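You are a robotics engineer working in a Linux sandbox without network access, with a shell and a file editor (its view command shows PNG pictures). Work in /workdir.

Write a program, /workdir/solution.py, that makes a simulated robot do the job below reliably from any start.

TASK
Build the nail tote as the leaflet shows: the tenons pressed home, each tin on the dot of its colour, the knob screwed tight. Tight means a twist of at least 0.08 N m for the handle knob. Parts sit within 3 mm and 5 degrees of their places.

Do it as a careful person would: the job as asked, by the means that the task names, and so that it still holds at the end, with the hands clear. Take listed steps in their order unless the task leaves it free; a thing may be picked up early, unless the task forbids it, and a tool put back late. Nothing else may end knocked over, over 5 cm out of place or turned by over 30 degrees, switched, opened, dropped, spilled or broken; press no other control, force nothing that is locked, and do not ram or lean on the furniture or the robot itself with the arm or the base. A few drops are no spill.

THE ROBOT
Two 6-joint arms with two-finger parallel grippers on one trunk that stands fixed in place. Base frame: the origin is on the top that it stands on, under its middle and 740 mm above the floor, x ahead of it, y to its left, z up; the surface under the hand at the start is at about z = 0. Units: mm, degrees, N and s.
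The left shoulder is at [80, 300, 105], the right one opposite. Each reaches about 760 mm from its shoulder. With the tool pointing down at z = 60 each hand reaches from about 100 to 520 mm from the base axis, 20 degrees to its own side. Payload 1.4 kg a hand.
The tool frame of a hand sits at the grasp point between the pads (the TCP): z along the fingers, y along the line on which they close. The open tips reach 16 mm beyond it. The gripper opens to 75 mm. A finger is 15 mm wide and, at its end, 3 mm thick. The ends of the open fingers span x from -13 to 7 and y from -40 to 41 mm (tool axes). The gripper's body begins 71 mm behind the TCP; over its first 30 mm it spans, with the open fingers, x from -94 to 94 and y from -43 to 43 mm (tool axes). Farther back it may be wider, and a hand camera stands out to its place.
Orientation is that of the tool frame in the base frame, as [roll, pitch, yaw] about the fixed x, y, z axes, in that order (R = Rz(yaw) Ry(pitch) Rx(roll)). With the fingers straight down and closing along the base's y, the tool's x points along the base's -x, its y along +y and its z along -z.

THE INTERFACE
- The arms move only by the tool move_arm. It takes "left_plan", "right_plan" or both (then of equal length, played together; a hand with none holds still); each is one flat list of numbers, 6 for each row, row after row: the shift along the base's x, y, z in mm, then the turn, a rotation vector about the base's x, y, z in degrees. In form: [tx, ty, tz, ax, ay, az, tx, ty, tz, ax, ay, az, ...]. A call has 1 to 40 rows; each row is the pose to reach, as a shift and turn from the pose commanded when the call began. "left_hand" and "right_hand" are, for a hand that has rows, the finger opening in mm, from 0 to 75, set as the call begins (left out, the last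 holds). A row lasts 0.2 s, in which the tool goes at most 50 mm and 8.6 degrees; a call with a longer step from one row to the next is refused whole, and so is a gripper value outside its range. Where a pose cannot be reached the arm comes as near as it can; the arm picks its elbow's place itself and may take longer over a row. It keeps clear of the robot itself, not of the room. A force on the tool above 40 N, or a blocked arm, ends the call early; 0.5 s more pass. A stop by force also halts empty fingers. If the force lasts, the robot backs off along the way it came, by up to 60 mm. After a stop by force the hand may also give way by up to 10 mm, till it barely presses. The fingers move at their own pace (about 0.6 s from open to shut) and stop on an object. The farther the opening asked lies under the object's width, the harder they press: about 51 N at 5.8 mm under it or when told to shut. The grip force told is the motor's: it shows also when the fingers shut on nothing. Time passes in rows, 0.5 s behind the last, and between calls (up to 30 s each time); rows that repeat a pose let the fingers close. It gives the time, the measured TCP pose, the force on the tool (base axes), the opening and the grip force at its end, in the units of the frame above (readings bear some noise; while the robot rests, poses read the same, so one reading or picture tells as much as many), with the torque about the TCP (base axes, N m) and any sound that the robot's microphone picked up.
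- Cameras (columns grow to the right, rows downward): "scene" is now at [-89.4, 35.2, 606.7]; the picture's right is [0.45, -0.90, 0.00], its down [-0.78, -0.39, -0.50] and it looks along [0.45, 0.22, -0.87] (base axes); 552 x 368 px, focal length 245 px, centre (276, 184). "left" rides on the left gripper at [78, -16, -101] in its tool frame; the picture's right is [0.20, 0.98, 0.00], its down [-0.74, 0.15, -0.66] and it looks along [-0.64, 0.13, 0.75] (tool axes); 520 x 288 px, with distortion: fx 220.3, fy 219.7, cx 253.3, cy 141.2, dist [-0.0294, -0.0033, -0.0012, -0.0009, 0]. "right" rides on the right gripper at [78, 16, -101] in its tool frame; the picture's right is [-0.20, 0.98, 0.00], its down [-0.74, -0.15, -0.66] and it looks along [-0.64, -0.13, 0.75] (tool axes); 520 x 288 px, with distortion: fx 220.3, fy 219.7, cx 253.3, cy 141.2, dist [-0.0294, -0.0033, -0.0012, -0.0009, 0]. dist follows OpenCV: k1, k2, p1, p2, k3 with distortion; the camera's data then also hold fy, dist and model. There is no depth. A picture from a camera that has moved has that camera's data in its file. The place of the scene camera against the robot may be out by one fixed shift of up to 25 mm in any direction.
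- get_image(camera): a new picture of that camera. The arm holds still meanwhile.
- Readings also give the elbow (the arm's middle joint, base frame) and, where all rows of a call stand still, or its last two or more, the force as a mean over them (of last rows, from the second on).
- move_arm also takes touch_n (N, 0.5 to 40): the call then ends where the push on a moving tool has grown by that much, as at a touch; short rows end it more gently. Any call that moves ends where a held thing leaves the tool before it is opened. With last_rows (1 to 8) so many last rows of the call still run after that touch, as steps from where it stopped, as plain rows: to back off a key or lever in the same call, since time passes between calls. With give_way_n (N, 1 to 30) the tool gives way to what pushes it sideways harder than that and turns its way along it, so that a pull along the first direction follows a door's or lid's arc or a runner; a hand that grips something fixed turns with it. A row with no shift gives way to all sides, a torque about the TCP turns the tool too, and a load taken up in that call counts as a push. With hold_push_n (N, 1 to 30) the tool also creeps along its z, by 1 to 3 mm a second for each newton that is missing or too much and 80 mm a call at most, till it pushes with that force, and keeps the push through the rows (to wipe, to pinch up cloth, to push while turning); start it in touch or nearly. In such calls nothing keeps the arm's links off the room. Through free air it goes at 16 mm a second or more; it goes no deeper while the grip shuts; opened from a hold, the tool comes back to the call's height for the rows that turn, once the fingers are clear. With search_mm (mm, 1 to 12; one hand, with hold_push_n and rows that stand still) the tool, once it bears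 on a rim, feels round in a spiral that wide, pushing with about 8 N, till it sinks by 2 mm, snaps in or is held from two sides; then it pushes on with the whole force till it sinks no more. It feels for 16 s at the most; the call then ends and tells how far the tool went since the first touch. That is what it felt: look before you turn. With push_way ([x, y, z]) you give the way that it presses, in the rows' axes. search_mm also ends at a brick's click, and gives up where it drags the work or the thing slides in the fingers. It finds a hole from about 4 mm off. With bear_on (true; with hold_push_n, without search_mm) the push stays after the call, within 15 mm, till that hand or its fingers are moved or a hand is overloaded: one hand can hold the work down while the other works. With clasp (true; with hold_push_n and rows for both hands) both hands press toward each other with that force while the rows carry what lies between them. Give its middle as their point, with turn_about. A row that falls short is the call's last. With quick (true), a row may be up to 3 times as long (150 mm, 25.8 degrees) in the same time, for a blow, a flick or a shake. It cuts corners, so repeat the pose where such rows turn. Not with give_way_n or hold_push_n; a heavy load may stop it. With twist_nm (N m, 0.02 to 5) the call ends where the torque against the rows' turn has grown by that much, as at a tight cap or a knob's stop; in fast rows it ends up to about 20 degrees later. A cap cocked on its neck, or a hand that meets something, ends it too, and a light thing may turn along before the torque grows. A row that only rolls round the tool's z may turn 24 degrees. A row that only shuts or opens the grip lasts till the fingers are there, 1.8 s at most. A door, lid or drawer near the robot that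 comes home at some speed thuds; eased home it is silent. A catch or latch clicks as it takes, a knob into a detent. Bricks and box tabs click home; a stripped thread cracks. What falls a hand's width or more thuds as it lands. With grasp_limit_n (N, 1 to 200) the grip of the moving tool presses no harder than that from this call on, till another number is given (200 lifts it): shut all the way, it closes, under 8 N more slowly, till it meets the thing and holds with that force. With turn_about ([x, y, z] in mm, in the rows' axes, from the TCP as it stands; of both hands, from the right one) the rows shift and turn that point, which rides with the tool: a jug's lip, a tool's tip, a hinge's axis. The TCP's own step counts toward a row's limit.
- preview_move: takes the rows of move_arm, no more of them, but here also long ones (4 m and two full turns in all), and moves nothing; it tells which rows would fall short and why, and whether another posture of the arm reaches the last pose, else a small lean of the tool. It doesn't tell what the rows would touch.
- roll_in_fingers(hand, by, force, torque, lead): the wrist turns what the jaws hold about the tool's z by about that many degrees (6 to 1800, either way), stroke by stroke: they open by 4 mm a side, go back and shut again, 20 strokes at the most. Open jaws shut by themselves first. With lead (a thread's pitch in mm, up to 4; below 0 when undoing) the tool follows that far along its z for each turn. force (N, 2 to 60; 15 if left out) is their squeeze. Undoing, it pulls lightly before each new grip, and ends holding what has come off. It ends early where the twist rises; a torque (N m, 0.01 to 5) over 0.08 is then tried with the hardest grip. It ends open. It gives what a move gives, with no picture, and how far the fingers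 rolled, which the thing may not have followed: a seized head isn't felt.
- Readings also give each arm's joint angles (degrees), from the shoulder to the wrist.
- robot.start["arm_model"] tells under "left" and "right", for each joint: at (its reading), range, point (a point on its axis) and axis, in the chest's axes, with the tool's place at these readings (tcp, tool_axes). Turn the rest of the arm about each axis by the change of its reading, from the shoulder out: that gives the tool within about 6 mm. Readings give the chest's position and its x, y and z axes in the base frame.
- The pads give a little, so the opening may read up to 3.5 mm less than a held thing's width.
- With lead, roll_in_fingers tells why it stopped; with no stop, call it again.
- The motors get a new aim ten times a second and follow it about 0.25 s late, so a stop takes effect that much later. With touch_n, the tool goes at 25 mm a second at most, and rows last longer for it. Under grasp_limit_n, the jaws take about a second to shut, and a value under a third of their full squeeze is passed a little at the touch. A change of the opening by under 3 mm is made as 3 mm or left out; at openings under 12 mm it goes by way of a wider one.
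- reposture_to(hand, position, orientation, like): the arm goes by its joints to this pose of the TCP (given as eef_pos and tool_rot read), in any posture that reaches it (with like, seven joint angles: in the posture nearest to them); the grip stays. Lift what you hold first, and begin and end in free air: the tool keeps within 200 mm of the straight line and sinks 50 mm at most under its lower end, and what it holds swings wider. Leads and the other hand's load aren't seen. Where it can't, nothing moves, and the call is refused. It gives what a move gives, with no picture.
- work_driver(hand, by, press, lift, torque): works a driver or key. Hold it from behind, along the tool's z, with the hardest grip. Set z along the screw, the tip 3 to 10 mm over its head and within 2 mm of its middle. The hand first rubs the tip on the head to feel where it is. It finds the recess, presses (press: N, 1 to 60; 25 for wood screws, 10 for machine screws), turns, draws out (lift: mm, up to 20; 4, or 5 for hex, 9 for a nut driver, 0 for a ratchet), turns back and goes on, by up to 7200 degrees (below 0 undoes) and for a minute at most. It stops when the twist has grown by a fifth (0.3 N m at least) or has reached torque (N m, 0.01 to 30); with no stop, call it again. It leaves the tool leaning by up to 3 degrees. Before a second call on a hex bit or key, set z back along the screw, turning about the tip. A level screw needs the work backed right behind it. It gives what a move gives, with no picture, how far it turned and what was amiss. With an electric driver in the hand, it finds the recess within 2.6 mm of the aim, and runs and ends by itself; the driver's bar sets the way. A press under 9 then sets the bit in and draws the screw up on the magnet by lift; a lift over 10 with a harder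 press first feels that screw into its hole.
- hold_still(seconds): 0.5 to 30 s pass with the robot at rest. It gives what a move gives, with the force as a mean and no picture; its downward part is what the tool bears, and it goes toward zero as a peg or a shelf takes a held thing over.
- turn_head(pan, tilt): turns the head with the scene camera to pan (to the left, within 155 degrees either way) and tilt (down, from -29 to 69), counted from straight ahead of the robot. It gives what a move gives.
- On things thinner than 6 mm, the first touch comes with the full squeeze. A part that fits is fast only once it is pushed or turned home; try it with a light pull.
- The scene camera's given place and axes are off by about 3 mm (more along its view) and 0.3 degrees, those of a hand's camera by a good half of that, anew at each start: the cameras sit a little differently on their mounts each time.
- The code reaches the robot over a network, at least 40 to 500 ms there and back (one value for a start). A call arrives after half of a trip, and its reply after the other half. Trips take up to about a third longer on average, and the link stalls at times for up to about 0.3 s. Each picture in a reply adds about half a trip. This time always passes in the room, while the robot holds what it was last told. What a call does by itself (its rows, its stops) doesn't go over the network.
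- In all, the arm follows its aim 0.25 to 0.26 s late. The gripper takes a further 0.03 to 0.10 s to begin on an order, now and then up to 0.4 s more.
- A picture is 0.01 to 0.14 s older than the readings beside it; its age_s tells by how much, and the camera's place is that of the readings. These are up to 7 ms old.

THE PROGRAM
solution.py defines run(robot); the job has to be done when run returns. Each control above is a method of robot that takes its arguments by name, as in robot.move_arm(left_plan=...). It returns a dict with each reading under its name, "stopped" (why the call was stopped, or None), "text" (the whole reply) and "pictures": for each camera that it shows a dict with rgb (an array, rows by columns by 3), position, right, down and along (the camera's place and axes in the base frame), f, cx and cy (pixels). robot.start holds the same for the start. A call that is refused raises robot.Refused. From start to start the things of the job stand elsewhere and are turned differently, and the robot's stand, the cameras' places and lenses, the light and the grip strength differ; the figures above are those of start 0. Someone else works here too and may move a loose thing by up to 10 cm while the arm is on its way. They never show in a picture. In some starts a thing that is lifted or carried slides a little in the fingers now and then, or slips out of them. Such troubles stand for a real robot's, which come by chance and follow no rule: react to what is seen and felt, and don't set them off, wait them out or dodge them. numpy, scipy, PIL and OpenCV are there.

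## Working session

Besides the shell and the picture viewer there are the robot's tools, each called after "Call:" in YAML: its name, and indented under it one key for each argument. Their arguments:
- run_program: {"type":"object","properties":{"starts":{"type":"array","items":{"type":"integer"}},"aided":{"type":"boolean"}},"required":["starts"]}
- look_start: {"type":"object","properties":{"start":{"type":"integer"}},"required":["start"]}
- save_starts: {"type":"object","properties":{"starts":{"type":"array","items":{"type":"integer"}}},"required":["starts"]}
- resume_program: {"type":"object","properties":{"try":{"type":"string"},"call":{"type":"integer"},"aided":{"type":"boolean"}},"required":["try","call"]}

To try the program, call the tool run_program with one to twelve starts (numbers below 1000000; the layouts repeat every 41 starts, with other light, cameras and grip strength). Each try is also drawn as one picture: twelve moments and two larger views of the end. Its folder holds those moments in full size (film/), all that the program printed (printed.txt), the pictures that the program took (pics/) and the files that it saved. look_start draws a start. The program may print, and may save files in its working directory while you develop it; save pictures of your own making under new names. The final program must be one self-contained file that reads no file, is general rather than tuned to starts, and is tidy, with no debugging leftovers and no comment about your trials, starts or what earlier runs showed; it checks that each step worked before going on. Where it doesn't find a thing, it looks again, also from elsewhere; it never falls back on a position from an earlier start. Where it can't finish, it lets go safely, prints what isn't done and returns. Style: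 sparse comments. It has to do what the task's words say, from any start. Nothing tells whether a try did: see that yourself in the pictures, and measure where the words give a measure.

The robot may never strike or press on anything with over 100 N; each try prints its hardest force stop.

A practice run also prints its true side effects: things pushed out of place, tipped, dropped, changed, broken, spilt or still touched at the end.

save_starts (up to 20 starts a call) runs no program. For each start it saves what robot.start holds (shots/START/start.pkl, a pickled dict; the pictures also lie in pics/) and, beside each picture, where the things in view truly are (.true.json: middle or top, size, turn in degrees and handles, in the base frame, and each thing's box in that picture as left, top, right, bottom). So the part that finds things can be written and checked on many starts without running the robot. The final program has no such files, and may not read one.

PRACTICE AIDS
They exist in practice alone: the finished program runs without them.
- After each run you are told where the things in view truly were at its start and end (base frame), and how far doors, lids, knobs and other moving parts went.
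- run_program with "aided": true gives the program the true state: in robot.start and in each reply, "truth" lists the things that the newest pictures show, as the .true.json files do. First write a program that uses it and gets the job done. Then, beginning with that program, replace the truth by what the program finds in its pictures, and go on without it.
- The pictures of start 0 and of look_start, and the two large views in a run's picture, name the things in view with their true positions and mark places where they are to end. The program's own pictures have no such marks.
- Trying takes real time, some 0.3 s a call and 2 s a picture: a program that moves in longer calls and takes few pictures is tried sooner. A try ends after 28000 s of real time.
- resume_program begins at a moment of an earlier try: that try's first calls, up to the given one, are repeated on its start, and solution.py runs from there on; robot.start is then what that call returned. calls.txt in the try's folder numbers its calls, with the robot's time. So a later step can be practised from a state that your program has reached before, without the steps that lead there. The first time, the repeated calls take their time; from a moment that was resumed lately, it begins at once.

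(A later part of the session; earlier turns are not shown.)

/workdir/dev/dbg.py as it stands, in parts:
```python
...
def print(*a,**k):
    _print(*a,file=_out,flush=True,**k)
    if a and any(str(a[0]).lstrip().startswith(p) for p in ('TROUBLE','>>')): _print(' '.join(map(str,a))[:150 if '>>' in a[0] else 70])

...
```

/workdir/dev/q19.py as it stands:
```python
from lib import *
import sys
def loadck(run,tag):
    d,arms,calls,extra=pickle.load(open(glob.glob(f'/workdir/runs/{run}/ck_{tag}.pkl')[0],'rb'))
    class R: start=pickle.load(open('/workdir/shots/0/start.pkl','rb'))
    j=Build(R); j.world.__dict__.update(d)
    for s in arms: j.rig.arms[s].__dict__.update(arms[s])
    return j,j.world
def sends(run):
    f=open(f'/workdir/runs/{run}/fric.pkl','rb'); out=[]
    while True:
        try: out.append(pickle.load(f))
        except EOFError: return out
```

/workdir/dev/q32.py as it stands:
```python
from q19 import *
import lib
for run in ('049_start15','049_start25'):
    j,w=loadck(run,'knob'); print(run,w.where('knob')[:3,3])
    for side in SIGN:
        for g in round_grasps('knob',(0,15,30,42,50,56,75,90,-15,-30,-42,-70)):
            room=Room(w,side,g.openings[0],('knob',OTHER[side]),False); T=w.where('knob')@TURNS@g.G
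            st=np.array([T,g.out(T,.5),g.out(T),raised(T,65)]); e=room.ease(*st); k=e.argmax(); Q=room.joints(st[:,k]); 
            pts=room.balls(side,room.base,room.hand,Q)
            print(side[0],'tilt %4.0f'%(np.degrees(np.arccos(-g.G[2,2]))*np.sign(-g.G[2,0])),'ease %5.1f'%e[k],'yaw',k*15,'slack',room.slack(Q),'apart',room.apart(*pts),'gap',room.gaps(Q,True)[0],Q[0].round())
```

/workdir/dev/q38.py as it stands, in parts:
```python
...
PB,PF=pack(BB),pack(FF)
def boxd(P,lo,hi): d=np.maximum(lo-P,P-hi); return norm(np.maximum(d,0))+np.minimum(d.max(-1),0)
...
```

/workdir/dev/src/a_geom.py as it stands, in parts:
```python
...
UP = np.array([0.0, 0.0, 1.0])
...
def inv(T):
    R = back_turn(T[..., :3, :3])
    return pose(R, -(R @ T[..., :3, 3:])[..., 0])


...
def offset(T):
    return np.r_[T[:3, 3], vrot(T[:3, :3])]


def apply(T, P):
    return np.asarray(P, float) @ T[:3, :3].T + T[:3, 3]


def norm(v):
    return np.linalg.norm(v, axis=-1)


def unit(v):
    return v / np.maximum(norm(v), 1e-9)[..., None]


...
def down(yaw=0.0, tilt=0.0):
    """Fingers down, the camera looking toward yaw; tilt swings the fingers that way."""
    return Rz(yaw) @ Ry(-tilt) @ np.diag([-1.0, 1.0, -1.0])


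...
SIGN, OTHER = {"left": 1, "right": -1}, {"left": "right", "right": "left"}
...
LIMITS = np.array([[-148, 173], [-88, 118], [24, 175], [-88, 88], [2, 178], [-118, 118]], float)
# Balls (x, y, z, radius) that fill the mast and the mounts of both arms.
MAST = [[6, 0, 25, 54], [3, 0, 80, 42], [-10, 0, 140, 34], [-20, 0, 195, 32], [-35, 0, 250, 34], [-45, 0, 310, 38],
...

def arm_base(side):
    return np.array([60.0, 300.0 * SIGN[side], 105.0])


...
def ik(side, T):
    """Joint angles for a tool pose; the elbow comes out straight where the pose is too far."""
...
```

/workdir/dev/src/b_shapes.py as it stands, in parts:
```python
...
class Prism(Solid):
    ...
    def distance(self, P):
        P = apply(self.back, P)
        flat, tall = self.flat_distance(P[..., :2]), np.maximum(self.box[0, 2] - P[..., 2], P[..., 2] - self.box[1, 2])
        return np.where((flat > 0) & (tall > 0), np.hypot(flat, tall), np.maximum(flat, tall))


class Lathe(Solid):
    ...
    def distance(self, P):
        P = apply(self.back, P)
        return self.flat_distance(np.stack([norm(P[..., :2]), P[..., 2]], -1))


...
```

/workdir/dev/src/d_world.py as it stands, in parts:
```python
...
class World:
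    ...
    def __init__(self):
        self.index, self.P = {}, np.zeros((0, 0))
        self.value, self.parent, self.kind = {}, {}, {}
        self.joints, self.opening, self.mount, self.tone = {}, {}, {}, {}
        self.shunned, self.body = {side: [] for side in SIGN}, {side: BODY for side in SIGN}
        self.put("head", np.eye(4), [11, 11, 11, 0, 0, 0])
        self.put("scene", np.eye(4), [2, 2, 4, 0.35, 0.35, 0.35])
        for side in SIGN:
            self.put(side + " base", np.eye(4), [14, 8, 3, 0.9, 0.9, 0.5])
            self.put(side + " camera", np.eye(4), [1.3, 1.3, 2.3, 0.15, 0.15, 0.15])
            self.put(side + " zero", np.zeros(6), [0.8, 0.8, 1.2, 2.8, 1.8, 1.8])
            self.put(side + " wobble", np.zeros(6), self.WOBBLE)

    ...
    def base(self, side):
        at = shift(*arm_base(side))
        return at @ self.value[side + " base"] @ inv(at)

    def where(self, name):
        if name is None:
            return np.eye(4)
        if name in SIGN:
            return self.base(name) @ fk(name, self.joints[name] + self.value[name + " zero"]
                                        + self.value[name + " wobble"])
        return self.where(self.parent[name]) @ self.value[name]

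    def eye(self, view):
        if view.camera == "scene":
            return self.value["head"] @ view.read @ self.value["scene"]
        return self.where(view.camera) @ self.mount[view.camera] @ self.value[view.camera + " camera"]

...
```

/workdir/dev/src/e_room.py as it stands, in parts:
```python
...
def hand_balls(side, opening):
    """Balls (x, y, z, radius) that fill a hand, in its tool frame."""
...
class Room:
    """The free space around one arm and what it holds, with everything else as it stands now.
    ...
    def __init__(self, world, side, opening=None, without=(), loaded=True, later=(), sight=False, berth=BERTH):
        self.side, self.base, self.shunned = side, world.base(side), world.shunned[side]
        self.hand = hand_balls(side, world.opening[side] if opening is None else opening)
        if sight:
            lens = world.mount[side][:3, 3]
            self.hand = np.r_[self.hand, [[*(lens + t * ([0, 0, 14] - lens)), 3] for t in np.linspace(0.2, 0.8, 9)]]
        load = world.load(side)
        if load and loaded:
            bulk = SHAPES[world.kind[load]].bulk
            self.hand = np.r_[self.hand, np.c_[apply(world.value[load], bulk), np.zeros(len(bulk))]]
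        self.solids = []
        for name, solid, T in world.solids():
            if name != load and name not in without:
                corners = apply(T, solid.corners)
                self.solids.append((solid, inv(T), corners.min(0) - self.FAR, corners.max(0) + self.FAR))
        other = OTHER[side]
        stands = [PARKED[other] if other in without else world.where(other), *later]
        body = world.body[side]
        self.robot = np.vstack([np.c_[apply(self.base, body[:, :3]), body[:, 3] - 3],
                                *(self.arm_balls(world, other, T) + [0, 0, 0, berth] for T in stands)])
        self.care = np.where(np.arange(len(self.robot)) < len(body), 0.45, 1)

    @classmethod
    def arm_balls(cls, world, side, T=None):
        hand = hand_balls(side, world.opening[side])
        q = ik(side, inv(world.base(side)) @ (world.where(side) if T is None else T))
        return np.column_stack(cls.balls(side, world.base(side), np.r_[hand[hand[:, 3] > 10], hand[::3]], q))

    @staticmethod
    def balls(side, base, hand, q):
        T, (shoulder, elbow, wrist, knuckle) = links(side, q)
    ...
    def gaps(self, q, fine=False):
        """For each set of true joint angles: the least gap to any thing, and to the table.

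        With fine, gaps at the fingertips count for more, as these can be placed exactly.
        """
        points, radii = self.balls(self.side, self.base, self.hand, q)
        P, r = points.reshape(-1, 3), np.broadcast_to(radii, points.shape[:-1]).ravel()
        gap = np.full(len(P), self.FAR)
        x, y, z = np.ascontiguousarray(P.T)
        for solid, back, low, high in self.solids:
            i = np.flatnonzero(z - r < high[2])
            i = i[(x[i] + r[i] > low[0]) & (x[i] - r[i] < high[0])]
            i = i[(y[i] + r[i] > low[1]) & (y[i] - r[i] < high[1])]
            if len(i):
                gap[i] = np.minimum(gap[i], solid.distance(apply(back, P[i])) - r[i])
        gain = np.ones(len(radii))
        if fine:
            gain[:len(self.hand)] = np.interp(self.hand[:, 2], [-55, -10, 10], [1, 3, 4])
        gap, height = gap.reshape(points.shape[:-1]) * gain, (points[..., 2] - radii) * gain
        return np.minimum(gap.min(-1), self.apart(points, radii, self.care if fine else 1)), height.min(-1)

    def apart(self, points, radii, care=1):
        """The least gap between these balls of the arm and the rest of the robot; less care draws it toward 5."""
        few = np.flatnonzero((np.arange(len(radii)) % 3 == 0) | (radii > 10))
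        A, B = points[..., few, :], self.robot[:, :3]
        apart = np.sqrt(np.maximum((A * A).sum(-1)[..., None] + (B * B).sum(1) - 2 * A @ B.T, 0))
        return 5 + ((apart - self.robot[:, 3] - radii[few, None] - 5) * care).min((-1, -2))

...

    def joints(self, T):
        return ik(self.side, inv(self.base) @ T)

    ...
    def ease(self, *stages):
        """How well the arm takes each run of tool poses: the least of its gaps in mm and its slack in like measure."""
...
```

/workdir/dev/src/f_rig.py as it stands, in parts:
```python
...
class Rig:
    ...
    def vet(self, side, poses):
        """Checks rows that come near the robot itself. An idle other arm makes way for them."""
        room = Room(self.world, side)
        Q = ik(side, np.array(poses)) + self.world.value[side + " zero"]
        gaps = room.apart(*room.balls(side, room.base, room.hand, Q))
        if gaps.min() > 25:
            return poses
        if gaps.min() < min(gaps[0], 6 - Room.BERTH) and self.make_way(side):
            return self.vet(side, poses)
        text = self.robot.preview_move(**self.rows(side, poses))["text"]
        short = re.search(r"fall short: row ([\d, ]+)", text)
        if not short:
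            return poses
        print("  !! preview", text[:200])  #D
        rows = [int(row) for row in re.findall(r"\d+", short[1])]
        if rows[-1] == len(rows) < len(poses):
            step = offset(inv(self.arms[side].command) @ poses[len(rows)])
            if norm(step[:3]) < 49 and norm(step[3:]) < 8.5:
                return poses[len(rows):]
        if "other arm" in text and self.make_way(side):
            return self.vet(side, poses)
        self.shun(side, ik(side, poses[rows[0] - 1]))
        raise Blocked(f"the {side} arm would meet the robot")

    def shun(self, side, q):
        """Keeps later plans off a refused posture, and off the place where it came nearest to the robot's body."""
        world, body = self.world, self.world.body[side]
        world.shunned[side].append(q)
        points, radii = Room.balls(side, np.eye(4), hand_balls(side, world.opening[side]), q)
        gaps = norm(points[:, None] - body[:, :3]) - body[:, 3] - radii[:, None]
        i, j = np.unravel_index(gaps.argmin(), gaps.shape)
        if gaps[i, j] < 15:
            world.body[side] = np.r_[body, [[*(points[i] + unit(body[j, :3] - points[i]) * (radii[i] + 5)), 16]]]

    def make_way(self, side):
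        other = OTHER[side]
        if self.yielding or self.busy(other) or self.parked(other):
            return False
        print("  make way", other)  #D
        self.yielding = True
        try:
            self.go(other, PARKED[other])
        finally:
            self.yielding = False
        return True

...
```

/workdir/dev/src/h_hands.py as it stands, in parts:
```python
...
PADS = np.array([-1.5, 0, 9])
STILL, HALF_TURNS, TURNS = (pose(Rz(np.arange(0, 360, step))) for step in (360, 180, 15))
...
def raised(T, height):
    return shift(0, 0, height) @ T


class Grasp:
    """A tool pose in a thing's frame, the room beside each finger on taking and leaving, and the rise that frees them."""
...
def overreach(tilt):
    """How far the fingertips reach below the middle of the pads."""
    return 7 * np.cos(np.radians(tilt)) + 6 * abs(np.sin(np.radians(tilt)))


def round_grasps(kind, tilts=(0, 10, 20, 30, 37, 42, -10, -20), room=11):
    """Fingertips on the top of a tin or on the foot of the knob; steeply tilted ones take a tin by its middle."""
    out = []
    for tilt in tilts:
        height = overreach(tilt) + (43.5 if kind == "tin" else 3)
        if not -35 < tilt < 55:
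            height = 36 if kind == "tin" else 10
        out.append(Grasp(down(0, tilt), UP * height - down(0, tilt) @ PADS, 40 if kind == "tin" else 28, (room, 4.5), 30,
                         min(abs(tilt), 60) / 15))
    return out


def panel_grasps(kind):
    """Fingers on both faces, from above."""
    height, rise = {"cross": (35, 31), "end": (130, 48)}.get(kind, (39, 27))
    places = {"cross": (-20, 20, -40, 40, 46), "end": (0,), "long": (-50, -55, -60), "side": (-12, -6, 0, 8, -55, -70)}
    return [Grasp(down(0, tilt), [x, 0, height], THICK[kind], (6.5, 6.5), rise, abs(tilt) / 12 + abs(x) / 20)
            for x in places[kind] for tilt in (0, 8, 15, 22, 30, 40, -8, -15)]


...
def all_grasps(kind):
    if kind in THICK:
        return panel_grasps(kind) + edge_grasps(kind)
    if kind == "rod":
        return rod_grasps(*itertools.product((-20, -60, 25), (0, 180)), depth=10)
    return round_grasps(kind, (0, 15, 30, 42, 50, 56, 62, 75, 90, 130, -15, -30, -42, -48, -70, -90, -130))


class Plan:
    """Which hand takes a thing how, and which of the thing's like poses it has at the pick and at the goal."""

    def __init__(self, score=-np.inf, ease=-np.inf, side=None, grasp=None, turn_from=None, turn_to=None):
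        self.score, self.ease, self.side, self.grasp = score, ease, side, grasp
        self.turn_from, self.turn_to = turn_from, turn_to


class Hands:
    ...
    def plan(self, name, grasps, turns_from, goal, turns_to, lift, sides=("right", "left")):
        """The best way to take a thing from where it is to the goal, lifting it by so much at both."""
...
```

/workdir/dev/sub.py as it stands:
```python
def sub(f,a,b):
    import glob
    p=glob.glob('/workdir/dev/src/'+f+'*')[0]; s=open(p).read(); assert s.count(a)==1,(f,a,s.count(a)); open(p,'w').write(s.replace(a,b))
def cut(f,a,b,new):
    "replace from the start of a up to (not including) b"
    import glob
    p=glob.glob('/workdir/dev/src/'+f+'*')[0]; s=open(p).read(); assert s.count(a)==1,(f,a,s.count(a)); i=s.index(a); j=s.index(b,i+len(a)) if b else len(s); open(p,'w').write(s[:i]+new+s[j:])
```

```bash
cd /workdir/dev; cat > q40.py <<'EOF'
from q38 import *
R=PB[4]; nh=len(hand_balls('left',50)); few=np.flatnonzero((np.arange(len(R))%3==0)|(R>10))
def plate(D):
    d=boxd(D[3],np.array([26,192,-50]),np.array([93,408,60]))-R; d[:,64:]+=8; return d.min(1)
pb,pf=plate(PB),plate(PF)
Z=np.array([25,70,120,170,220,270,330,390])
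def balls(p): return np.c_[p[:8],np.zeros(8),Z,p[8:16]], np.array([[60,300,p[16],p[17]],[60,300,p[18],p[19]]])
def model(p,D,k,pl):
    P=D[3][k][:,few]; mast,own=balls(p); r=R[few]
    d=(norm(P[:,:,None]-mast[:,:3])-mast[:,3]-r[:,None]).min((1,2)); nhf=(few<nh).sum()
    o=(norm(P[:,:nhf,None]-own[:,:3])-own[:,3]-r[:nhf,None]).min((1,2)); return np.minimum(np.minimum(d,np.where(D[1][k]>0,o,99)),pl[k])
p0=np.r_[6,3,-5,-15,-28,-40,-50,-60, 45,36,25,20,20,20,20,25, 90,65,130,50].astype(float)
kB=pb>6; kF=model(p0,PF,slice(None),pf+99)<25
f=lambda p:np.r_[model(p,PB,kB,pb),2*np.minimum(model(p,PF,kF,pf+99),0),0.1*(p-p0),.3*np.diff(p[:8],2),.2*np.diff(p[8:16],2)]
r=least_squares(f,p0,loss='soft_l1',f_scale=2,max_nfev=25); p=r.x
print(kB.sum(),kF.sum(),*[b.round().tolist() for b in balls(p)]); print(np.percentile(model(p,PB,kB,pb),[5,25,50,75,90,95]).round(1),np.percentile(model(p,PF,kF,pf+99),[0,1,5]))
e=model(p,PB,kB,pb); print(np.c_[PB[1][kB],PB[5][kB],PB[0][kB][:,:3,3],e][e>12].round())
EOF
timeout 550 python3 q40.py; grep -n "solids" src/*.py | cut -c1-150; sed -n '/def solids/,/^    def [a-z]/p' src/d_world.py
```

```text
199 802 [[-8.0, 0.0, 25.0, 57.0], [1.0, 0.0, 70.0, 36.0], [-6.0, 0.0, 120.0, 20.0], [-11.0, 0.0, 170.0, 9.0], [-25.0, 0.0, 220.0, 10.0], [-38.0, 0.0, 270.0, 11.0], [-53.0, 0.0, 330.0, -4.0], [-68.0, 0.0, 390.0, -19.0]] [[60.0, 300.0, 107.0, 59.0], [60.0, 300.0, 121.0, 51.0]]
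[-7.5 -1.8  3.   7.2  9.9 11.6] [-3.32 -1.07  1.47]
[[  1. 103. -35. 142.  75.  60. -92.  -9. 197.  68.  13.]
 [  1. 105. -43. 143.  71.  61. -73. -12. 200.  77.  13.]
 [  1. 155. -34. 142.  74. 120.  96. -27. 211.  64.  14.]
 [  1.  87.   6. 128.  69.  71.  38. -12. 152.  51.  13.]
 [  1.  83.  14. 123.  79.  65.  30. -13. 152.  71.  14.]
 [  1.  89.   2. 122.  71.  86.  14.  41. 135.  64.  15.]
 [  1.  88.  15. 118.  77.  91.  -2.  70. 148.  51.  16.]]
src/d_world.py:47:    def solids(self):
src/d_world.py:106:        blockers = [(solid, back @ T) for _, solid, T in self.solids()]
src/e_room.py:45:        self.solids = []
src/e_room.py:46:        for name, solid, T in world.solids():
src/e_room.py:49:                self.solids.append((solid, inv(T), corners.min(0) - self.FAR, corners.max(0) + self.FAR))
src/e_room.py:84:        for solid, back, low, high in self.solids:
src/e_room.py:105:        gaps = [solid.distance(apply(back, P)) for solid, back, _, _ in self.solids]
src/g_find.py:86:        return any(solid.hides(apply(inv(T), self.eye[:3, 3]), apply(inv(T), top))[0] for _, solid, T in self.world.solids())
src/g_find.py:108:        solids = [(solid, inv(T)) for other, solid, T in self.world.solids() if other != name]
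src/g_find.py:113:                       or solid.distance(apply(back, top * [1, 1, 0.5]))[0] < radius - 8 for solid, back in solids):
src/h_hands.py:220:        balls, solids = Room.arm_balls(world, OTHER[side]), world.solids()
src/h_hands.py:231:                for _, solid, frame in solids:
    def solids(self):
        things = [(name, SHAPES[kind], self.where(name)) for name, kind in self.kind.items()]
        return things + [(name, solid, self.where("racks") @ T) for name, solid, T in FIXTURES if "racks" in self.index]

    def load(self, side):
```

```bash
cd /workdir/dev; cat > _e.py <<'EOF'
from sub import *
cut('a_geom','# Balls (x, y, z, radius) that fill the mast','def arm_base','''# Balls (x, y, z, radius) that fill the mast and, as each arm meets them, both shoulders.
MAST = [[-4, 0, 25, 52], [1, 0, 70, 36], [-4, 0, 110, 24], [-9, 0, 150, 19], [-17, 0, 190, 17], [-28, 0, 230, 17],
        [-38, 0, 270, 17], [-48, 0, 315, 18], [-58, 0, 360, 20], [-66, 0, 420, 30], [-80, 0, 500, 57], [-90, 0, 600, 87]]
BODY = {side: np.array(MAST + [[60, 300 * s, 108, 61], [60, -300 * s, 95, 42]], float) for side, s in SIGN.items()}


def mount_gaps(P):
    """How far these points are from the boxes that the robot keeps clear round the mounts of its arms."""
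    out = np.stack([abs(P[..., 0] - 59.5) - 34, abs(abs(P[..., 1]) - 300) - 109, P[..., 2] - 61])
    return np.sqrt(np.square(np.maximum(out, 0)).sum(0)) + np.minimum(out.max(0), 0)


''')
sub('d_world','{side: BODY for side in SIGN}','dict(BODY)')
sub('e_room','body[:, 3] - 3],','body[:, 3]],')
sub('e_room','''        self.care = np.where(np.arange(len(self.robot)) < len(body), 0.45, 1)
''','''        self.own = np.arange(len(self.robot)) < len(body)
''')
sub('e_room','self.apart(points, radii, self.care if fine else 1))','self.apart(points, radii, 0.45 if fine else 1))')
cut('e_room','''        """The least gap between these balls''','    def joints','''        """The least gap between these balls of the arm and the rest of the robot; less care draws the body's toward 5."""
        few = np.flatnonzero((np.arange(len(radii)) % 3 == 0) | (radii > 10))
        A, B = points[..., few, :], self.robot[:, :3]
        apart = np.sqrt(np.maximum((A * A).sum(-1)[..., None] + (B * B).sum(1) - 2 * A @ B.T, 0))
        apart = (apart - radii[few, None]).min(-2) - self.robot[:, 3]
        body = np.minimum(apart[..., self.own].min(-1), (mount_gaps(apply(inv(self.base), points)) - radii).min(-1))
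        return np.minimum(apart[..., ~self.own].min(-1), 5 + (body - 5) * care)

    def spare(self, P):
        """How far these points are from all things."""
        gaps = [solid.distance(apply(back, P)) for solid, back, _, _ in self.solids] + [mount_gaps(P)]
        return np.min(gaps + [norm(P - ball[:3]) - ball[3] for ball in self.robot], 0)

''')
cut('f_rig','''        gaps = norm(points[:, None] - body[:, :3]) - body''','    def make_way','''        probes = points[:, None] + np.eye(4, 3, -1)
        gaps = np.minimum((norm(probes[:, :, None] - body[:, :3]) - body[:, 3]).min(-1), mount_gaps(probes))
        i = (gaps[:, 0] - radii).argmin()
        if gaps[i, 0] - radii[i] < 18:
            world.body[side] = np.r_[body, [[*(points[i] + unit(gaps[i, 0] - gaps[i, 1:]) * (radii[i] + 12)), 16]]]

''')
sub('h_hands','''    return round_grasps(kind, (0, 15, 30, 42, 50, 56, 62, 75, 90, 130, -15, -30, -42, -48, -70, -90, -130))''',
'''    return (round_grasps(kind, (0, 15, 30, 42, 50, 56, 62, 75, 90, 130, -15, -30, -42, -48, -70, -90, -130))
            + round_grasps(kind, (0, 8, 15, 22, 30, 36, 42, 50, -8, -15, -22, -30, -42), 5))''')
sub('h_hands','''                         min(abs(tilt), 60) / 15))''','''                         min(abs(tilt), 60) / 15 + (room < 8)))''')
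EOF
python3 _e.py; sed -i 's/d,arms,calls,extra=pickle.load(open(glob.glob(f.\/workdir\/runs\/{run}\/ck_{tag}.pkl.)\[0\],.rb.))/&; d["body"]=dict(BODY)/' q19.py; sed -i "s/(0,15,30,42,50,56,75,90,-15,-30,-42,-70))/(0,8,15,22,30,42,50,90,-15,-30,-42),5)/" q32.py; python3 q32.py | cut -c1-200
```

```text
049_start15 [  9.28 185.66  -0.  ]
l tilt    0 ease   3.9 yaw 180 slack [9.72 9.7  9.68 9.63] apart [2.61 2.58 2.63 8.89] gap [3.92 3.91 3.93 6.75] [128. -27. 149.  58.  89. -52.]
l tilt    8 ease   2.9 yaw 195 slack [7.68 7.52 7.37 7.62] apart [ 0.24  2.68  4.55 12.62] gap [2.86 3.96 4.8  8.43] [118. -33. 151.  56.  84. -46.]
l tilt   15 ease   1.8 yaw 195 slack [4.9  4.66 4.43 4.85] apart [-2.18 -1.36  0.67 13.16] gap [1.77 2.14 3.05 8.67] [110. -39. 153.  57.  77. -54.]
l tilt   22 ease  -0.7 yaw 195 slack [2.68 2.43 2.21 2.67] apart [-7.57 -6.12 -2.16 12.99] gap [-0.66 -0.    1.78  8.6 ] [100. -43. 155.  58.  70. -63.]
l tilt   30 ease  -0.5 yaw 195 slack [1.1  0.96 0.85 1.12] apart [-13.42  -9.81  -5.81   7.44] gap [-3.29 -1.66  0.14  6.1 ] [ 87. -44. 156.  61.  60. -76.]
l tilt   42 ease  -0.3 yaw 195 slack [0.91 1.14 1.44 0.98] apart [-20.49 -14.28 -11.02   0.04] gap [-6.47 -3.68 -2.21  2.77] [  66.  -36.  157.   68.   48. -102.]
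l tilt   50 ease -14.2 yaw 210 slack [-3.36 -3.   -3.72 -3.24] apart [-19.36 -28.69 -32.48 -17.02] gap [ -5.96 -10.16 -11.87  -4.91] [  49.  -40.  162.   72.   41. -107.]
l tilt   90 ease -186.9 yaw 105 slack [-61.29 -61.29 -61.3  -61.29] apart [-23.75 -17.03 -13.75 -15.93] gap [-7.94 -4.91 -3.44 -4.42] [ 90.  51. 113. 106.  75. 179.]
l tilt  -15 ease   5.5 yaw 195 slack [6.03 5.76 5.5  6.21] apart [ 6.19  9.31 11.04 13.79] gap [5.53 6.94 7.72 8.95] [134.  -9. 142.  60.  97. -30.]
l tilt  -30 ease   3.3 yaw 180 slack [5.33 4.78 4.26 5.45] apart [ 1.26  5.1   8.94 13.17] gap [3.32 5.05 6.77 8.68] [147.   3. 139.  63. 105. -29.]
l tilt  -42 ease   1.0 yaw 165 slack [4.03 3.23 2.47 4.11] apart [-3.93  1.45  6.84  7.63] gap [0.98 3.4  5.83 6.18] [159.  12. 140.  63. 113. -28.]
r tilt    0 ease -14.1 yaw 330 slack [-3.71 -3.68 -3.66 -3.6 ] apart [-18.09 -14.87 -17.17 -47.36] gap [-10.3  -14.87 -17.17 -47.36] [ 92.  49.  59.  72.  89. 122.]
r tilt    8 ease -18.7 yaw 90 slack [ 3.97  1.64 -4.09 -5.24] apart [-39.11 -43.75 -44.79 -51.87] gap [-39.11 -43.75 -44.79 -51.87] [96. 61. 34. 76. 90.  6.]
r tilt   15 ease  -1.8 yaw 150 slack [11.01  9.83  8.4   0.4 ] apart [-21.34 -24.82 -35.96 -67.31] gap [-21.34 -24.82 -35.96 -67.31] [ 96.  52.  52.  67.  77. -53.]
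r tilt   22 ease  -0.0 yaw 45 slack [15.6  14.78 13.82  9.09] apart [ -4.19 -11.18 -20.95 -47.12] gap [ -0.01 -11.18 -20.95 -47.12] [ 99.  46.  63.  57. 107.  51.]
r tilt   30 ease  -1.2 yaw 75 slack [24.34 24.02 23.6  19.93] apart [ -8.67  -5.29 -10.9  -30.81] gap [ -1.15  -5.29 -10.9  -30.81] [ 99.  35.  85.  32. 101.  21.]
r tilt   42 ease  -1.2 yaw 120 slack [30.77 30.67 30.49 27.2 ] apart [-8.79 -4.65 -5.2  -5.29] gap [-1.2   0.66  0.41 -5.29] [ 91.  28. 101.  13.  71. -22.]
r tilt   50 ease  -1.8 yaw 120 slack [34.58 34.65 34.63 31.49] apart [-10.17  -6.59  -4.29  11.12] gap [-1.83 -0.22  0.82  7.76] [ 90.  25. 110.  -2.  67. -20.]
r tilt   90 ease  -4.6 yaw 75 slack [-0.52  0.38  1.82 13.94] apart [-49.04 -34.15 -19.5  -34.29] gap [-19.32 -12.62  -6.03 -12.68] [107.  42. 136. -89. 122.   1.]
r tilt  -15 ease  -2.7 yaw 330 slack [0.1  0.36 0.62 0.22] apart [-15.21 -13.88  -9.44  -7.06] gap [-4.09 -3.5  -1.5  -7.06] [ 87.  41.  75.  56.  76. 118.]
r tilt  -30 ease  -4.7 yaw 330 slack [2.15 2.73 3.31 2.29] apart [-16.6  -13.59 -10.89  11.62] gap [-4.72 -3.37 -2.15  9.1 ] [ 83.  38.  88.  41.  62. 116.]
r tilt  -42 ease  -3.7 yaw 195 slack [10.46  9.19  5.46 -0.25] apart [-27.86 -23.76 -19.79 -25.93] gap [-9.79 -7.94 -6.16 -8.92] [114.  62.  50.  75. 131. -79.]
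049_start25 [ 32.29 163.4   -0.  ]
l tilt    0 ease   2.1 yaw 300 slack [6.05 4.6  3.48 1.97] apart [-1.53  0.12  2.21  8.99] gap [2.06 2.81 3.74 6.79] [ 82. -19. 145.  54.  90.  22.]
l tilt    8 ease  -0.6 yaw 300 slack [3.88 2.45 1.9  1.43] apart [-7.34 -5.   -1.38  9.27] gap [-0.55  0.5   2.13  6.92] [ 86. -28. 149.  52.  93.  26.]
l tilt   15 ease  -2.3 yaw 315 slack [7.28 7.   6.72 7.25] apart [-11.3   -8.48  -7.09   8.09] gap [-2.34 -1.06 -0.44  6.39] [ 91. -36. 152.  53. 100.  45.]
l tilt   22 ease  -2.8 yaw 0 slack [8.32 8.42 8.54 8.21] apart [-12.33  -7.73  -4.89   7.71] gap [-2.8  -0.73  0.55  6.22] [101. -28. 149.  63. 111. 101.]
l tilt   30 ease  -3.9 yaw 0 slack [4.54 2.88 1.27 4.47] apart [-14.75  -9.69  -4.89   7.56] gap [-3.89 -1.61  0.55  6.15] [111. -23. 148.  67. 118. 113.]
l tilt   42 ease  -1.4 yaw 225 slack [0.55 0.54 0.6  0.6 ] apart [-21.24 -17.55 -13.06   6.9 ] gap [-6.81 -5.15 -3.13  5.85] [ 48. -42. 159.  61.  48. -86.]
l tilt   50 ease  -0.6 yaw 225 slack [0.79 1.1  0.91 0.86] apart [-25.38 -19.8  -15.18  -1.13] gap [-8.67 -6.16 -4.08  2.24] [  35.  -33.  159.   66.   41. -105.]
l tilt   90 ease -187.6 yaw 135 slack [-61.51 -61.51 -61.52 -61.51] apart [ 0.69 11.3  21.9   7.24] gap [-41.   -32.53 -26.04  -2.28] [ 64.  52. 111. 107.  71. 180.]
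l tilt  -15 ease   6.1 yaw 270 slack [9.44 8.09 7.01 3.53] apart [ 7.38 13.44 15.38 16.52] gap [ 6.07  8.8   9.67 10.19] [ 90.  -1. 135.  61.  90.  -1.]
l tilt  -30 ease   5.2 yaw 285 slack [10.1   8.83  7.79  2.73] apart [ 5.86  9.71 13.56 15.45] gap [5.39 7.12 8.85 9.7 ] [ 82.  15. 126.  69.  86.   6.]
l tilt  -42 ease   0.6 yaw 195 slack [4.91 2.87 2.03 3.49] apart [-4.82 -3.38 -0.06  5.51] gap [0.58 1.23 2.72 5.23] [130.  16. 135.  65. 112. -27.]
r tilt    0 ease  -0.5 yaw 195 slack [14.65 13.42 10.    0.84] apart [ -4.64  -4.96  -5.38 -33.69] gap [  0.66   0.52  -5.38 -33.69] [ 99.  48.  61.  71.  89. -97.]
r tilt    8 ease  -2.7 yaw 90 slack [11.05  9.87  8.46  0.09] apart [-16.48 -12.44 -26.32 -56.93] gap [ -7.59 -12.44 -26.32 -56.93] [93. 53. 52. 68. 89.  3.]
r tilt   15 ease  -0.2 yaw 60 slack [16.91 16.11 15.19 10.79] apart [ -0.69 -13.24 -25.49 -51.31] gap [ -0.19 -13.24 -25.49 -51.31] [94. 44. 66. 57. 97. 33.]
r tilt   22 ease  -0.1 yaw 45 slack [19.78 19.07 18.25 14.44] apart [ -6.39  -8.26 -18.69 -43.58] gap [ -0.13  -8.26 -18.69 -43.58] [ 96.  40.  73.  52. 106.  49.]
r tilt   30 ease  -0.1 yaw 105 slack [27.84 27.53 27.14 23.7 ] apart [-6.24  0.52  7.85 -2.35] gap [-0.06  2.98  6.28 -2.35] [ 92.  30.  94.  27.  82. -11.]
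r tilt   42 ease   1.2 yaw 120 slack [32.9  32.75 32.5  29.35] apart [-3.48  3.89  9.07 10.52] gap [1.18 4.5  6.83 7.48] [ 88.  25. 106.  12.  68. -24.]
r tilt   50 ease   2.4 yaw 120 slack [36.51 36.51 36.41 33.38] apart [-0.78  5.24 11.26  9.69] gap [2.4  5.11 7.82 7.11] [ 86.  22. 115.  -2.  64. -22.]
r tilt   90 ease  -0.5 yaw 135 slack [ 0.82  2.16  3.85 13.83] apart [-2.01  8.54 19.1   6.89] gap [ 1.85 -1.81  1.49  5.85] [ 75.  46. 130. -87.  30.   2.]
r tilt  -15 ease  -1.2 yaw 330 slack [3.33 3.62 3.91 3.51] apart [-8.86 -5.88 -3.26  7.96] gap [-1.24  0.1   1.28  6.33] [ 84.  38.  82.  54.  75. 115.]
r tilt  -30 ease   0.3 yaw 330 slack [5.93 6.57 7.21 6.13] apart [-5.51 -3.54 -1.57  7.69] gap [0.27 1.16 2.04 6.21] [ 79.  36.  92.  41.  61. 112.]
r tilt  -42 ease   0.2 yaw 330 slack [6.53 7.58 8.65 6.76] apart [-5.58 -2.75  0.09  5.27] gap [0.24 1.51 2.79 5.12] [ 76.  37.  99.  31.  49. 111.]
```

```bash
cd /workdir/dev; sed -n 1,100p src/d_world.py | grep -n "zero\|def base" ; cat > _e.py <<'EOF'
from sub import *
cut('e_room','''        body = world.body[side]
''','''    @classmethod''','''        self.robot = np.vstack([world.body[side], *(self.arm_balls(world, other, T) + [0, 0, 0, berth] for T in stands)])
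        self.own, self.zero = np.arange(len(self.robot)) < len(world.body[side]), world.value[side + " zero"]

''')
sub('e_room','self.apart(points, radii, 0.45 if fine else 1))','self.apart(q - self.zero, 0.45 if fine else 1))')
cut('e_room','''    def apart(self''','''        few = np.flat''','''    def apart(self, q, care=1):
        """The least gap to the rest of the robot at these joint readings; less care draws that to its body toward 5."""
        points, radii = self.balls(self.side, np.eye(4), self.hand, q)
''')
sub('e_room','mount_gaps(apply(inv(self.base), points))','mount_gaps(points)')
sub('f_rig','''        Q = ik(side, np.array(poses)) + self.world.value[side + " zero"]
        gaps = room.apart(*room.balls(side, room.base, room.hand, Q))
''','''        gaps = room.apart(ik(side, np.array(poses)))
''')
sub('f_rig','''        room = Room(self.world, side)
        gaps = room.apart(''','''        gaps = Room(self.world, side).apart(''')
cut('h_hands','def round_grasps','def panel_grasps','''def round_grasps(kind, tilts=(0, 10, 20, 30, 37, 42, -10, -20), room=11, yaw=0, aside=0):
    """Fingertips on the top of a tin or on the foot of the knob; steeply tilted ones take a tin by its middle."""
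    out = []
    for tilt in tilts:
        R, height = down(yaw, tilt), overreach(tilt) + (43.5 if kind == "tin" else 3)
        if not -35 < tilt < 55:
            height = 36 if kind == "tin" else 10
        out.append(Grasp(R, UP * height - R @ (PADS + [aside, 0, 0]), 40 if kind == "tin" else 28, (room, 4.5), 30,
                         min(abs(tilt), 60) / 15 + (room < 8) + aside / 4))
    return out


''')
cut('h_hands','''    return (round_grasps(kind, (0, 15''','''

class Plan''','''    grasps = round_grasps(kind, (0, 15, 30, 42, 50, 56, 62, 75, 90, 130, -15, -30, -42, -48, -70, -90, -130))
    for yaw, aside in itertools.product((0, 7.5), (0, 3.5)):
        grasps += round_grasps(kind, (0, 15, 30, 42, 50, -10, -20, -30), 5, yaw, aside)
    return grasps
''')
EOF
python3 _e.py; cat > q32.py <<'EOF'
from q19 import *
import lib,time
for run in ('049_start15','049_start25'):
    j,w=loadck(run,'knob'); print(run,w.where('knob')[:3,3],w.value['left zero'],offset(w.base('left')))
    t0=time.time(); out=[]
    for side in SIGN:
        for g in all_grasps('knob'):
            p=j.plan('knob',[g],TURNS,w.where('knob'),TURNS[:1],(65,65),(side,)) if 0 else None
            room=Room(w,side,g.openings[0],('knob',OTHER[side]),False); T=w.where('knob')@TURNS@g.G
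            st=np.array([T,g.out(T,.5),g.out(T),raised(T,65)]); e=room.ease(*st); k=e.argmax(); Q=room.joints(st[:,k]); 
            out.append((round(e[k],1),side[0],'tilt %4.0f'%(np.degrees(np.arccos(-g.G[2,2]))*np.sign(-g.G[2,0])),g.openings[0],round(g.cost,1),'yaw',k*15,'apart',room.apart(Q-room.zero).round(),Q[0].round()))
    for o in sorted(out,key=lambda o:-o[0])[:8]: print(*o)
    print(time.time()-t0)
EOF
python3 q32.py
```

```text
14:        self.index, self.P = {}, np.zeros((0, 0))
23:            self.put(side + " zero", np.zeros(6), [0.8, 0.8, 1.2, 2.8, 1.8, 1.8])
24:            self.put(side + " wobble", np.zeros(6), self.WOBBLE)
67:    def base(self, side):
75:            return self.base(name) @ fk(name, self.joints[name] + self.value[name + " zero"]
86:            return [name + " base", name + " zero", name + " wobble"]
95:        A, back = np.zeros((6, len(self.P))), inv(function())
049_start15 [  9.28 185.66  -0.  ] [ 0.35  0.16 -0.56 -0.81  1.96  2.18] [-5.38 -5.95 -1.23 -0.06 -0.68 -0.12]
6.4 l tilt    0 38 1.9 yaw 180 apart [ 8.  8.  8. 11.] [128. -25. 148.  57.  89. -45.]
5.7 l tilt  -10 38 2.5 yaw 180 apart [ 7.  8.  9. 11.] [135. -15. 145.  58.  96. -37.]
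5.5 l tilt  -15 50 1.0 yaw 195 apart [ 6.  9. 11. 14.] [134.  -9. 142.  60.  97. -30.]
5.0 l tilt  -20 38 2.3 yaw 195 apart [ 5.  7. 10. 14.] [136.  -4. 140.  61.  99. -27.]
5.0 l tilt  -20 38 3.2 yaw 180 apart [ 5.  7. 10. 12.] [140.  -5. 141.  61. 100. -31.]
4.9 l tilt    0 38 1.0 yaw 180 apart [5. 5. 5. 9.] [127. -26. 149.  57.  89. -46.]
4.8 l tilt    0 38 1.9 yaw 180 apart [5. 5. 5. 9.] [129. -27. 149.  57.  89. -50.]
4.4 l tilt  -10 38 2.5 yaw 180 apart [4. 5. 6. 9.] [138. -17. 146.  58.  96. -42.]
0.37809014320373535
049_start25 [ 32.29 163.4   -0.  ] [-0.39 -0.05 -0.83 -4.91 -2.55 -1.  ] [-27.15  -6.98  -1.96   0.13  -0.45   0.15]
0.2 r tilt   50 38 4.3 yaw 105 apart [-6. -5. -1. 12.] [ 90.  20. 120.  -9.  78.  -9.]
-0.1 l tilt  -20 38 2.3 yaw 315 apart [-26. -24. -17.  17.] [ 70.   1. 136.  62.  81.  24.]
-0.1 l tilt   15 38 2.9 yaw 270 apart [-50. -49. -41. -12.] [ 89. -37. 152.  49.  91.   7.]
-0.1 r tilt    0 38 1.9 yaw 195 apart [ -0.  -4. -17. -44.] [ 99.  48.  61.  71.  89. -96.]
-0.2 r tilt   42 38 3.8 yaw 105 apart [-7. -1.  5. 19.] [ 91.  23. 110.   6.  80. -10.]
-0.2 r tilt   42 38 4.7 yaw 75 apart [-7. -6. -5.  5.] [ 97.  23. 108.   9. 104.  18.]
-0.2 r tilt   30 38 3.0 yaw 75 apart [ -4.  -0.  -3. -18.] [95. 30. 94. 27. 95. 11.]
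-0.3 r tilt   30 50 2.0 yaw 15 apart [ -7.  -3. -12. -43.] [100.  47.  63.  67. 119.  84.]
0.3404667377471924
```

```bash
cd /workdir/dev; sed -n '/^class View/,/^class /p' src/c_vision.py | head -75; cat q26.py; cat lib.py | sed -n 1,60p
```

```text
class View:
    """One picture, with its lens and the camera's pose as it was read."""

    def __init__(self, camera, picture):
        self.camera, self.rgb = camera, np.ascontiguousarray(picture["rgb"])
        self.height, self.width = self.rgb.shape[:2]
        u, _, v = np.linalg.svd(np.array([picture[k] for k in ("right", "down", "along")], float).T)
        self.read = pose(u @ v, picture["position"])
        self.focal = np.array([picture["f"], picture.get("fy", picture["f"])], float)
        self.centre = np.array([picture["cx"], picture["cy"]]) - 0.5
        self.lens = np.array(picture.get("dist", np.zeros(5)), float)
        self.image = self.rgb.astype(np.float32)
        self.image *= np.clip(150 / max(np.percentile(self.image.max(2), 60), 1), 0.8, 2.5)
        self.free = np.zeros((self.height, self.width), np.uint8)
        self.free[3:-3, 3:-3] = 1
        self.slopes = {}

    def pixel(self, P):
        xy = P[..., :2] / np.maximum(P[..., 2:], 1.0)
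        x, y = xy[..., 0], xy[..., 1]
        k1, k2, p1, p2 = self.lens[:4]
        r = np.minimum(x * x + y * y, 2.6)
        gain = 1 + r * (k1 + r * k2)
        bent = [x * gain + 2 * p1 * x * y + p2 * (r + 2 * x * x), y * gain + 2 * p2 * x * y + p1 * (r + 2 * y * y)]
        return np.stack(bent, -1) * self.focal + self.centre

    def ray(self, uv):
        uv = np.asarray(uv, float)
        P = np.concatenate([(uv - self.centre) / self.focal, np.ones(uv.shape[:-1] + (1,))], -1)
        for _ in range(5):
            P[..., :2] += (uv - self.pixel(P)) / self.focal
        return P

    @staticmethod
    def sample(image, uv):
        n = uv.size // 2
        grid = np.resize(uv.astype(np.float32), (n // 100 + 1, 100, 2))
        out = cv2.remap(image, grid, None, cv2.INTER_LINEAR, borderMode=cv2.BORDER_CONSTANT)
        return out.reshape(-1, *image.shape[2:])[:n].reshape(uv.shape[:-1] + image.shape[2:])

    def mask(self, P):
        """Leaves out what lies behind the hull of these points, given in the camera's axes."""
        if P[:, 2].max() > 15:
            uv = self.pixel(np.maximum(P, [-np.inf, -np.inf, 15]))
            hull = cv2.convexHull(np.round(np.clip(uv, -3000, 3000)).astype(np.int32))
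            cv2.fillConvexPoly(self.free, hull, 0)
            cv2.polylines(self.free, [hull], True, 0, 7)

    def edges(self, uv, normal, reach):
        """Places and strengths of the colour steps along each normal."""
        s = np.arange(-reach - 1, reach + 1.01, 0.5)
        line = uv[:, None] + normal[:, None] * s[:, None]
        across = normal[:, None, ::-1] * [-1, 1]
        profile = sum(self.sample(self.image, line + k * across) for k in (-1, 0, 1)) / 3
        step = norm(profile[:, 2:] - profile[:, :-2])
        a, b, c = step[:, :-2], step[:, 1:-1], step[:, 2:]
        peak = (b > a) & (b >= c) & (b > 7)
        place = s[2:-2] + peak * 0.25 * (a - c) / np.minimum(a - 2 * b + c, -1e-6)
        return place, peak * np.minimum(b / 35, 1)

    def edginess(self, uv, normal, blur):
        """From 0 to 1: how plainly an edge with this normal runs near each pixel."""
        if blur not in self.slopes:
            smooth = cv2.GaussianBlur(self.image, (0, 0), 0.7)
            gx, gy = (cv2.Sobel(smooth, cv2.CV_32F, k, 1 - k) / 8 for k in (1, 0))
            xx, xy, yy = (gx * gx).sum(2), (gx * gy).sum(2), (gy * gy).sum(2)
            field = np.dstack([xx - yy, 2 * xy]) / (xx + yy + 150)[..., None] * self.free[..., None]
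            self.slopes[blur] = cv2.GaussianBlur(field, (0, 0), blur)
        f = self.sample(self.slopes[blur], uv)
        nx, ny = normal[..., 0], normal[..., 1]
        return f[..., 0] * (nx * nx - ny * ny) + f[..., 1] * 2 * nx * ny


def gripper_hulls(opening):
    """Corner points of both fingers and of the gripper's body, in the tool frame."""
from lib import *
import sys,collections
KEY={'cross':'cross divider','end':'tote end','side':'tote side','long':'long divider','rod':'handle rod','knob':'handle knob','floor':'tote floor'}
def cases(pat='*'):
    for run in sorted(glob.glob(f'../runs/{pat}')):
        G=collections.OrderedDict()
        for f in sorted(glob.glob(run+'/d[0-9]*.pkl')):
            name,at,tr=pickle.load(open(f,'rb')); G.setdefault((name,tuple(at[:3,3])),[]).append((int(f[-7:-4]),tr,at))
        for (name,_),L in G.items(): yield os.path.basename(run),name,L
if __name__=='__main__':
  ims=[]
  for run,name,L in cases(sys.argv[1] if len(sys.argv)>1 else '*'):
    if name=='knob' and run<'049': continue
    at=L[0][2]; S=None; seeds=[at]; out=[]
    for k,tr,_ in L[:4]:
        w,v,_,_=replay(run,k)
        if S is None: S=Search(w,name)
        S.world=w; S.add(v); t0=time.time(); T,s=S.at_rest(at[:3,3],np.array(seeds)); seeds.append(T)
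        mid=apply(T@S.shape.frame,S.shape.box.mean(0)); c=[t for t in tr if t['name']==KEY.get(name.split()[0],name+' nail tin')]
        t=min(c,key=lambda t:norm(t['centre']-mid)) if c else None
        out.append('%s %.2f e%.0f t%.0f/%s %.0fs'%(v.camera[0],s,norm(t['centre']-mid) if t else -1,np.degrees(np.arccos(T[2,2])),t and t['tilt'],time.time()-t0))
    print(run,name,' | '.join(out),flush=True)
    w.value[name]=T; w.parent[name]=None; ims.append(overlay(w,v,[name],1,False))
  save(ims,3)
import glob,os,pickle,json,time
_d=os.path.dirname(os.path.abspath(__file__))
exec(compile(''.join(open(f).read() for f in sorted(glob.glob(_d+'/src/*.py'))),'all.py','exec'))
np.set_printoptions(precision=2,suppress=True,linewidth=200)
def loadpic(f):
    d=json.load(open(f.replace('.png','.json'))); d['rgb']=cv2.imread(f)[...,::-1].copy(); return View(f.split('_')[-1][:-4],d)
def overlay(w,v,names,k=2,mask=True):
    im=cv2.resize(v.rgb,None,fx=k,fy=k,interpolation=cv2.INTER_CUBIC)
    if mask:
        for c in cv2.findContours(cv2.resize(v.free,None,fx=k,fy=k,interpolation=0),cv2.RETR_LIST,cv2.CHAIN_APPROX_NONE)[0]: cv2.polylines(im,[c],True,(255,0,255))
    for o in w.outlines(v,names).values():
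        for u in v.pixel(o.points): cv2.circle(im,(int((u[0]+.5)*k),int((u[1]+.5)*k)),1 if k>2 else 0,(0,255,255),-1)
    return im if v.camera=='scene' else im[::-1,::-1]
def save(ims,cols=2,out='/tmp/a.png'):
    w=max(i.shape[1] for i in ims); h=max(i.shape[0] for i in ims); M=np.zeros((h*((len(ims)+cols-1)//cols),w*cols,3),np.uint8)
    for k,i in enumerate(ims): M[h*(k//cols):h*(k//cols)+i.shape[0],w*(k%cols):w*(k%cols)+i.shape[1]]=i
    cv2.imwrite(out,M[...,::-1])
def readpose(d,side):
    r,p,y=d[side+'_tool_rot']; return pose(Rz(y)@Ry(p)@Rx(r),d[side+'_eef_pos'])
def from_truth(w,truth,sig=.5):
    cnt={}
    for t in truth:
        n=t['name']; c=np.array(t['centre']); s=[sig,sig,.1,.1,.1,sig]
        def num(k): cnt[k]=cnt.get(k,0)+1; return '%s %d'%(k,cnt[k])
        if n=='tote floor': w.put('floor',pose(Rz(t['yaw']),c+[0,0,7]),s,kind='floor')
        elif n=='long divider': w.put('long',pose(Rz(t['yaw']),c-[0,0,20]),s,kind='long')
        elif n=='tote side': w.put(num('side'),pose(Rz(t['yaw']),c-[0,0,20]),s,kind='side')
        elif n=='cross divider': w.put(num('cross'),pose(Rz(t['yaw']+90),c-[0,0,14]),s,kind='cross')
        elif n=='tote end': w.put(num('end'),pose(Rz(t['yaw']+90),c-[0,0,71]),s,kind='end')
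        elif n=='handle rod': w.put('rod',pose(Rz(-90),c),[1,1,1,.1,.5,.5],kind='rod')
        elif n.endswith('tin'): w.put(n.split()[0],pose(p=c-[0,0,29]),s,kind='tin')
        elif n=='handle knob': w.put('knob',pose(p=c-[0,0,11]),s,kind='knob')

def replay(run,k):
    d,vd,png,names,a=pickle.load(open(glob.glob(f'/workdir/runs/{run}{"" if os.path.isdir("/workdir/runs/"+run) else "*"}/s%03d.pkl'%k)[0],'rb'))
    w=World(); w.__dict__.update(d); im=cv2.imdecode(png,-1); T=vd['read']
    v=View(vd['camera'],dict(rgb=im[...,:3],right=T[:3,0],down=T[:3,1],along=T[:3,2],position=T[:3,3],f=vd['focal'][0],fy=vd['focal'][1],cx=vd['centre'][0]+.5,cy=vd['centre'][1]+.5,dist=vd['lens']))
    v.free=np.ascontiguousarray(im[...,3]); return w,v,names,a
```

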